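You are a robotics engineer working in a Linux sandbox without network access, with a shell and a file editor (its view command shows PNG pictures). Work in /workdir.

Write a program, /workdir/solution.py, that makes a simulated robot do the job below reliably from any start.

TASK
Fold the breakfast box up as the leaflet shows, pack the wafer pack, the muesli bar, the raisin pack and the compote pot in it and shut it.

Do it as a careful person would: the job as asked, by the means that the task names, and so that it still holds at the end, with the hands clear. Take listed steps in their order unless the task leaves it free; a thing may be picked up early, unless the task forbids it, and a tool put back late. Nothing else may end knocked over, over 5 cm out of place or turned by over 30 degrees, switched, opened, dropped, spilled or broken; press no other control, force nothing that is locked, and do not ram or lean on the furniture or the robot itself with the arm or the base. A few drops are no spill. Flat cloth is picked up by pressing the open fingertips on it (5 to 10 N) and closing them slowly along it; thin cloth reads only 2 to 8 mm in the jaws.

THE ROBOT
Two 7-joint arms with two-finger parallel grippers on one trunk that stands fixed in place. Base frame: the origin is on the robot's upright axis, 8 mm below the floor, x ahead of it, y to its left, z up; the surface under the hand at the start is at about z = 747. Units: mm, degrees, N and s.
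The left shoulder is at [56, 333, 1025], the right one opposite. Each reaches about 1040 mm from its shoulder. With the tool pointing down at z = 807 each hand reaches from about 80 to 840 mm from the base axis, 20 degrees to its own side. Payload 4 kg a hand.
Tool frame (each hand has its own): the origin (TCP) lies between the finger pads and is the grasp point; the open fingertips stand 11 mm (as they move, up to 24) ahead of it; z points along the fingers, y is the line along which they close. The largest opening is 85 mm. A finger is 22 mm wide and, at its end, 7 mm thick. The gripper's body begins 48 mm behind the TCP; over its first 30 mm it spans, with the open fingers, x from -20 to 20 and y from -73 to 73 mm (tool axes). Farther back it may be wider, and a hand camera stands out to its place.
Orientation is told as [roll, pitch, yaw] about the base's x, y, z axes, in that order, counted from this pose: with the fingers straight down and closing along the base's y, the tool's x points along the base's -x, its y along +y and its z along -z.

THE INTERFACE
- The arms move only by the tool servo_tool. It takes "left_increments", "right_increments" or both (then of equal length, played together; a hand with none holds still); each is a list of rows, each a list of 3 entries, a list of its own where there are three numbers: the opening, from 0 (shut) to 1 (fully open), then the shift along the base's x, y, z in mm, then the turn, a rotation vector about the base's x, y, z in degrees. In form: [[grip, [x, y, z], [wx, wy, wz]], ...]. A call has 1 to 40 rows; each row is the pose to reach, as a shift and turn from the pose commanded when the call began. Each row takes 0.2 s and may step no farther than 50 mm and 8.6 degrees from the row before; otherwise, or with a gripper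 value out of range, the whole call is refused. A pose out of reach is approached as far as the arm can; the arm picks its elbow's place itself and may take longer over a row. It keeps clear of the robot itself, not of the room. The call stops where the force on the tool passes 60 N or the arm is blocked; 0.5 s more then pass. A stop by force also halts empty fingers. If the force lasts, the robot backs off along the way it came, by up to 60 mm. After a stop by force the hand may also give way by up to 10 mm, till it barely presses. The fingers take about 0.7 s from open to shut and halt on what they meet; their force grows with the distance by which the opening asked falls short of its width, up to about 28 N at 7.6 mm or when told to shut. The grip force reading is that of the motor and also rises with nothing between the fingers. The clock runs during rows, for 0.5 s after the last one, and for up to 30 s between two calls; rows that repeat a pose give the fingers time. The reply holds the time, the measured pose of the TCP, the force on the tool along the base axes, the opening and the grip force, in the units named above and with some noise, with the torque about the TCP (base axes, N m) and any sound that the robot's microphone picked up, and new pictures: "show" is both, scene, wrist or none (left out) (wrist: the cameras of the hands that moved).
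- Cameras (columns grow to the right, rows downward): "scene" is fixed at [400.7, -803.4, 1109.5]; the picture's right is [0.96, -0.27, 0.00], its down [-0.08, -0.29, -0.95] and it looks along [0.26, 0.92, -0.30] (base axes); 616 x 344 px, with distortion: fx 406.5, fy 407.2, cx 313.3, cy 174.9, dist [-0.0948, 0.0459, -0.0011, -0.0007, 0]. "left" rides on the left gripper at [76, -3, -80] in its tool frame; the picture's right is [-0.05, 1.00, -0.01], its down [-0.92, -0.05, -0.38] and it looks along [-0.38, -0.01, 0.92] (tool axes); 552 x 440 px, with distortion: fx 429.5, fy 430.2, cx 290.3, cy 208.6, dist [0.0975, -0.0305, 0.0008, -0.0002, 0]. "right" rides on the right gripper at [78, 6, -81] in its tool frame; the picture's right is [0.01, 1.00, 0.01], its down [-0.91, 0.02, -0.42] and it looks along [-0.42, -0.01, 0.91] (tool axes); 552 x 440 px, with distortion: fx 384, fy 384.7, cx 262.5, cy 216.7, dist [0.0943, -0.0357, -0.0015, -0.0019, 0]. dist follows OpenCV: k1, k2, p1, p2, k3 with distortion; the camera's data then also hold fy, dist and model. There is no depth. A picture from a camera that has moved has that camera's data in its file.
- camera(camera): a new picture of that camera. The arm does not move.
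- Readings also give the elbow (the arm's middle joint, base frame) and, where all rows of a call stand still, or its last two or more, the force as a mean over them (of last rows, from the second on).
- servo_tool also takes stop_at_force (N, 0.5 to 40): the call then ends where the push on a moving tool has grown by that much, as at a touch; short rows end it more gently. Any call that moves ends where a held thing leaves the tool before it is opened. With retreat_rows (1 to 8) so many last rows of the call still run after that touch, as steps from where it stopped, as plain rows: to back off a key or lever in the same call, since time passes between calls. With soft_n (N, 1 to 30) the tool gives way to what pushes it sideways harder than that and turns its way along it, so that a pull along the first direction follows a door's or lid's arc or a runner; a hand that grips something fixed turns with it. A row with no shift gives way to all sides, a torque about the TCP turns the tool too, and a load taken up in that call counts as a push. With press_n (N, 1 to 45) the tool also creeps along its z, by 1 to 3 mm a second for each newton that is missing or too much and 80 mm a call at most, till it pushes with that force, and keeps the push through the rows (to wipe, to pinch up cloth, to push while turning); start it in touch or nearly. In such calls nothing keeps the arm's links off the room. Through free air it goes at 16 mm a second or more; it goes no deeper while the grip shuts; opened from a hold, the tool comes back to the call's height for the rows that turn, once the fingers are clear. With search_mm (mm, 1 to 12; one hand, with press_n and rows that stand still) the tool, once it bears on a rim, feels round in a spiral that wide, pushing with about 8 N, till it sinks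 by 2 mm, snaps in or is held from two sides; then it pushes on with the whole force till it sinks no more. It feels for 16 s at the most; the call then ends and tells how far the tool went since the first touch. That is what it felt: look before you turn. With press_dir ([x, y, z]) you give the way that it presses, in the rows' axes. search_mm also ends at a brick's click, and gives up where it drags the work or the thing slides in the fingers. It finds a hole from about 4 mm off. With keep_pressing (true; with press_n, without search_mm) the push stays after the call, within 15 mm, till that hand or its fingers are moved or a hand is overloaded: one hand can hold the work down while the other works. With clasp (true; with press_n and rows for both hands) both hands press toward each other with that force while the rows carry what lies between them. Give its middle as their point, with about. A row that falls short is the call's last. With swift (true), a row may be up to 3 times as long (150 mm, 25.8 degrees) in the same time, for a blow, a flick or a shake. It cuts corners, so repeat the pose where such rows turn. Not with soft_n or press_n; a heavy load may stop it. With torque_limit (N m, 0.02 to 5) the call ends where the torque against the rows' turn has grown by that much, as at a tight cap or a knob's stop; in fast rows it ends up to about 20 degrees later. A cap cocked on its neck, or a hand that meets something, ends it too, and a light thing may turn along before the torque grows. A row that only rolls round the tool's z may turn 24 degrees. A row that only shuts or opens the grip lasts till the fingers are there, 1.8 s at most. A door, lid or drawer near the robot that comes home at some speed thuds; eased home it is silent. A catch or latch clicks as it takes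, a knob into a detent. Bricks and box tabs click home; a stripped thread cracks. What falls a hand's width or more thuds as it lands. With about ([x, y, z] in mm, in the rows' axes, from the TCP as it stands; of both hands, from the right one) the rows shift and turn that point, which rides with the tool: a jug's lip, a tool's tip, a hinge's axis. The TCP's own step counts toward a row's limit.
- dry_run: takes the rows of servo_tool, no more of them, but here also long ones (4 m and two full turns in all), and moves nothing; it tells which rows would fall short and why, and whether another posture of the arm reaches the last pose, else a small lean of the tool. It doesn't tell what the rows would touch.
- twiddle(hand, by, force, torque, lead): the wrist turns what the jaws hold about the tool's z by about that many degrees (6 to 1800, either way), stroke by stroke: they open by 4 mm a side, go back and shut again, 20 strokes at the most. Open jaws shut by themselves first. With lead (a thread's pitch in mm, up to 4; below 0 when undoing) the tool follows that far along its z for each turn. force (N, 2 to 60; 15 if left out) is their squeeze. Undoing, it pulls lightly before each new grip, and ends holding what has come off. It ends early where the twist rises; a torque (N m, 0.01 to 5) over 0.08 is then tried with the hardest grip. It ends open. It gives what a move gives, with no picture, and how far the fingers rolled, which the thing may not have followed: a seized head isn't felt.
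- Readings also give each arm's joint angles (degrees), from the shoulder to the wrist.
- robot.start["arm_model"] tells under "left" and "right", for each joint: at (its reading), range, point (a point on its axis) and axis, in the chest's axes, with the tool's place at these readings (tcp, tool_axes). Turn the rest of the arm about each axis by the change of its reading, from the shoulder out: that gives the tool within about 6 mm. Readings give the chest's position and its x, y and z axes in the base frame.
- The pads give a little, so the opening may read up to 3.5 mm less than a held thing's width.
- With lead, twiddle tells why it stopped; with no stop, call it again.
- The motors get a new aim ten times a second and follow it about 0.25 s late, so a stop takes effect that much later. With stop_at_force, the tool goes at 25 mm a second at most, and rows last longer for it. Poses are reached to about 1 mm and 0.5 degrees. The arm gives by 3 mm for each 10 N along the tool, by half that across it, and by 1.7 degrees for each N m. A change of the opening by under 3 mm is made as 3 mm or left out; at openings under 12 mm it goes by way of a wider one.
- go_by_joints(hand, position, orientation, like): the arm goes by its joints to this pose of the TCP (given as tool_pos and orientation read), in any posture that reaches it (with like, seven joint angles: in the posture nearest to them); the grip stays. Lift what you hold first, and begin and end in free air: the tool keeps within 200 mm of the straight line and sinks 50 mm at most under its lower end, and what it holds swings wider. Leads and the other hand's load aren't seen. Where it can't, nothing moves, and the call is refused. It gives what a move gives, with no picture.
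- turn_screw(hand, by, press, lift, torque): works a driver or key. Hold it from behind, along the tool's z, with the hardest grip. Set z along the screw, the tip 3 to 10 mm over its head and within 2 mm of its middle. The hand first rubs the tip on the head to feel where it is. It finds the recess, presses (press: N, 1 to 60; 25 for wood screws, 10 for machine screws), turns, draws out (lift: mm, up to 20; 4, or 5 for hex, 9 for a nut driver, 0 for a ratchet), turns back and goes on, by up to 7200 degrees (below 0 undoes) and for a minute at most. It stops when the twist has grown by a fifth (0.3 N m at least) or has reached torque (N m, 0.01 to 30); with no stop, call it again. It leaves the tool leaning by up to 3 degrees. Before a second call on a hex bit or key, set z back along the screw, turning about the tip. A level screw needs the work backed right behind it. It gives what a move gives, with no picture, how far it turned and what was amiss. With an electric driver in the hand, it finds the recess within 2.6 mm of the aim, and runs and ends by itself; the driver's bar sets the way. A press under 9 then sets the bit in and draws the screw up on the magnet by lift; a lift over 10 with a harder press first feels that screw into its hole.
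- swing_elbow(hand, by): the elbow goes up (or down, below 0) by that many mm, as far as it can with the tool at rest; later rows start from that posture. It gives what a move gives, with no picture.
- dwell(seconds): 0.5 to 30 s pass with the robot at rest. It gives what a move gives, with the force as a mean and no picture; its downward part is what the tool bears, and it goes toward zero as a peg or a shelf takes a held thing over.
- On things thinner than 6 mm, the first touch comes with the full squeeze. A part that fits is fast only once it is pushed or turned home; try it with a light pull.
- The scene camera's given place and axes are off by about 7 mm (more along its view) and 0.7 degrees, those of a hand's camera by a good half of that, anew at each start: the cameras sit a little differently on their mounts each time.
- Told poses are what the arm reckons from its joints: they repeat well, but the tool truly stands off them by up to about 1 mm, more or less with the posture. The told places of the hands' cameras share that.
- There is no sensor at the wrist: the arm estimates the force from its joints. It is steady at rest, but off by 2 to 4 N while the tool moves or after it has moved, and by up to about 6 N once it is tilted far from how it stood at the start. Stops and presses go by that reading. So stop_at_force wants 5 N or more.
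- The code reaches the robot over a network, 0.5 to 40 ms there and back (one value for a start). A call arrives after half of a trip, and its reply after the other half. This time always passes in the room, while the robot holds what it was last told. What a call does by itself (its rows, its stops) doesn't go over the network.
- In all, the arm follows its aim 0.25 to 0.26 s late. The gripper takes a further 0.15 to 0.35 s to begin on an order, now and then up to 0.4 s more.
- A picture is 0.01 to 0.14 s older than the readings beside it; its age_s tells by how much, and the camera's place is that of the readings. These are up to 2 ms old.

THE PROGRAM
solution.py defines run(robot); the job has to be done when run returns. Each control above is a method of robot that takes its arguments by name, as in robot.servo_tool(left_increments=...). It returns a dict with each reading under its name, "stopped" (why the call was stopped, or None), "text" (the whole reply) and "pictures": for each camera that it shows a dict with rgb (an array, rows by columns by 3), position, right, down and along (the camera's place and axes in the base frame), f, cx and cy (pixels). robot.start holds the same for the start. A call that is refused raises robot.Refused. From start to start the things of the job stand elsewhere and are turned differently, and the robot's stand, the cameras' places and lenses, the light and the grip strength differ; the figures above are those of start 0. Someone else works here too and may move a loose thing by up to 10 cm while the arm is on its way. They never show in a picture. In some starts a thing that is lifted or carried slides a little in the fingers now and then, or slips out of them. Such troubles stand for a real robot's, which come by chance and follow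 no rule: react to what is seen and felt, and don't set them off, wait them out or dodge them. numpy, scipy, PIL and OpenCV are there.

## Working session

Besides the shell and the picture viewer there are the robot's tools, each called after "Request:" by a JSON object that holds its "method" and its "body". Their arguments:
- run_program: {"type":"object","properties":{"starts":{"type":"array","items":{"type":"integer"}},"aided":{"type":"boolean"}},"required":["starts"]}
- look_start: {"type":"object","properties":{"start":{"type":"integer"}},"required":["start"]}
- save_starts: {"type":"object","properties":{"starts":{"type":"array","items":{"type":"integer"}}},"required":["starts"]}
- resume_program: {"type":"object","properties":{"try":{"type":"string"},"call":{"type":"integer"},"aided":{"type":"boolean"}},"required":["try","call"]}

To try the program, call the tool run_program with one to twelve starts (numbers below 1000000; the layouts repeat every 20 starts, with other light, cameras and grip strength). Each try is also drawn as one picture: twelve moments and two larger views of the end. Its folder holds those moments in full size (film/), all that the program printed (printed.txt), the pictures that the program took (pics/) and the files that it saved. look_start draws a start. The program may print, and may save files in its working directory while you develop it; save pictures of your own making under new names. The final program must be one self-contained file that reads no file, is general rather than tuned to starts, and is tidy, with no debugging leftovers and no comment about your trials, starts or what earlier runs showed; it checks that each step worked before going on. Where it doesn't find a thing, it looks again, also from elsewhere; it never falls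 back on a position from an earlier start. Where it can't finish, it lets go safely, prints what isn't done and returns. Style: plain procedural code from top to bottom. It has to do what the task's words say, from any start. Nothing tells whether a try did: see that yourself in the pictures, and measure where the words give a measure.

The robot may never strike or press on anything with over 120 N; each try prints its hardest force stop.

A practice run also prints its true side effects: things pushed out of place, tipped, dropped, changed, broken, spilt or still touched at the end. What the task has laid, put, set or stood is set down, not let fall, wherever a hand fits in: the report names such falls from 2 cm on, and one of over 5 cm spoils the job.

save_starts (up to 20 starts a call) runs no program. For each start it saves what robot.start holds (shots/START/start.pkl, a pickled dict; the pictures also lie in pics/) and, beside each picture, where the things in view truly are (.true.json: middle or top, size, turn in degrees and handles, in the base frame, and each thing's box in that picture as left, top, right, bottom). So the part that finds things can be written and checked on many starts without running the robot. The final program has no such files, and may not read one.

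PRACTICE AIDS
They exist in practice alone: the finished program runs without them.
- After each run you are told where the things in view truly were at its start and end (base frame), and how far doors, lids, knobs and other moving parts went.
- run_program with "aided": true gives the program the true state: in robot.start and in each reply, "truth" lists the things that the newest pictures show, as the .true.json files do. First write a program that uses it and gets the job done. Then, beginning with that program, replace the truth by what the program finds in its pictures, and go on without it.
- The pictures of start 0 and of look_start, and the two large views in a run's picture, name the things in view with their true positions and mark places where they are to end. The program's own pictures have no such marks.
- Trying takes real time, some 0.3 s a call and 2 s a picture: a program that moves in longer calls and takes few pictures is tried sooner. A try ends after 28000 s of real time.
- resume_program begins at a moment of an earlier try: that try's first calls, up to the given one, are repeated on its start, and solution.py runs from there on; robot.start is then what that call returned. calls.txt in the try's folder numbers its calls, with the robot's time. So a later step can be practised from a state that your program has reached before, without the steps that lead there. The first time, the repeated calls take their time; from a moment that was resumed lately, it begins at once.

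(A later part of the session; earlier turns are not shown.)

```bash
cd /workdir && grep -l divider -r shots --include=*.true.json | wc -l; python3 - <<'E'
import cv2,glob,numpy as np
rows=[]
for s in (381,388,389):
    F=sorted(glob.glob(f'/workdir/runs/093_start{s}/film/*')); a,b=cv2.imread(F[0]),cv2.imread(F[-1])
    rows.append(np.hstack([a,np.clip(cv2.absdiff(a,b).astype(int)*4,0,255).astype(np.uint8)]))
cv2.imwrite('/workdir/tmp/div.png',np.vstack(rows))
E
```

```text
0
```

View /workdir/tmp/div.png

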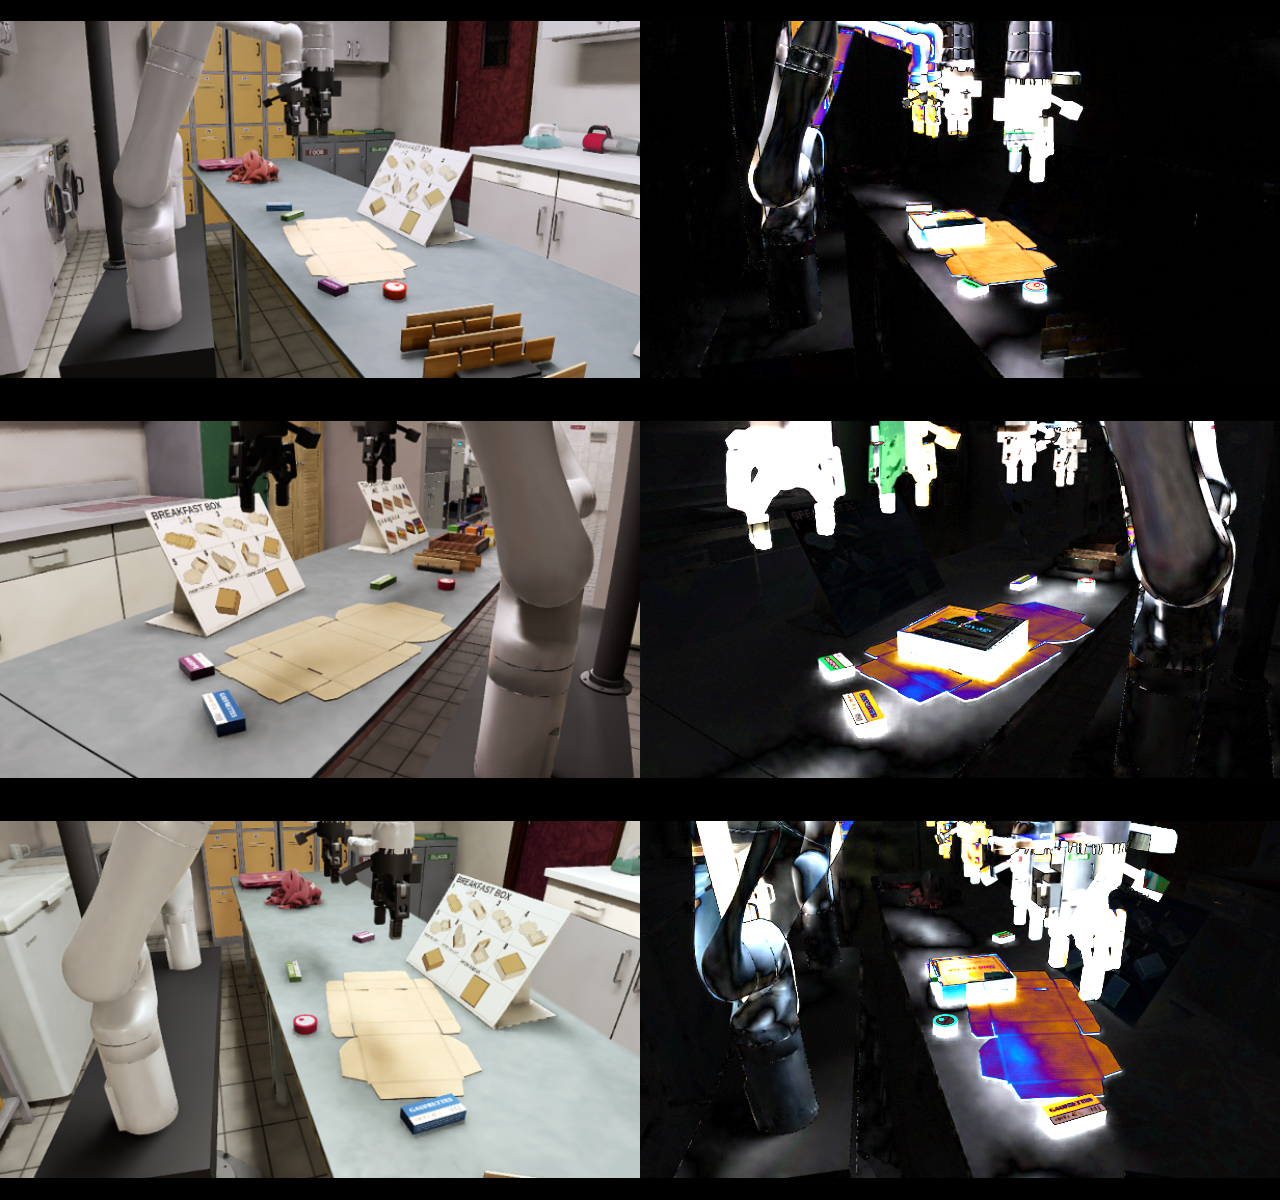

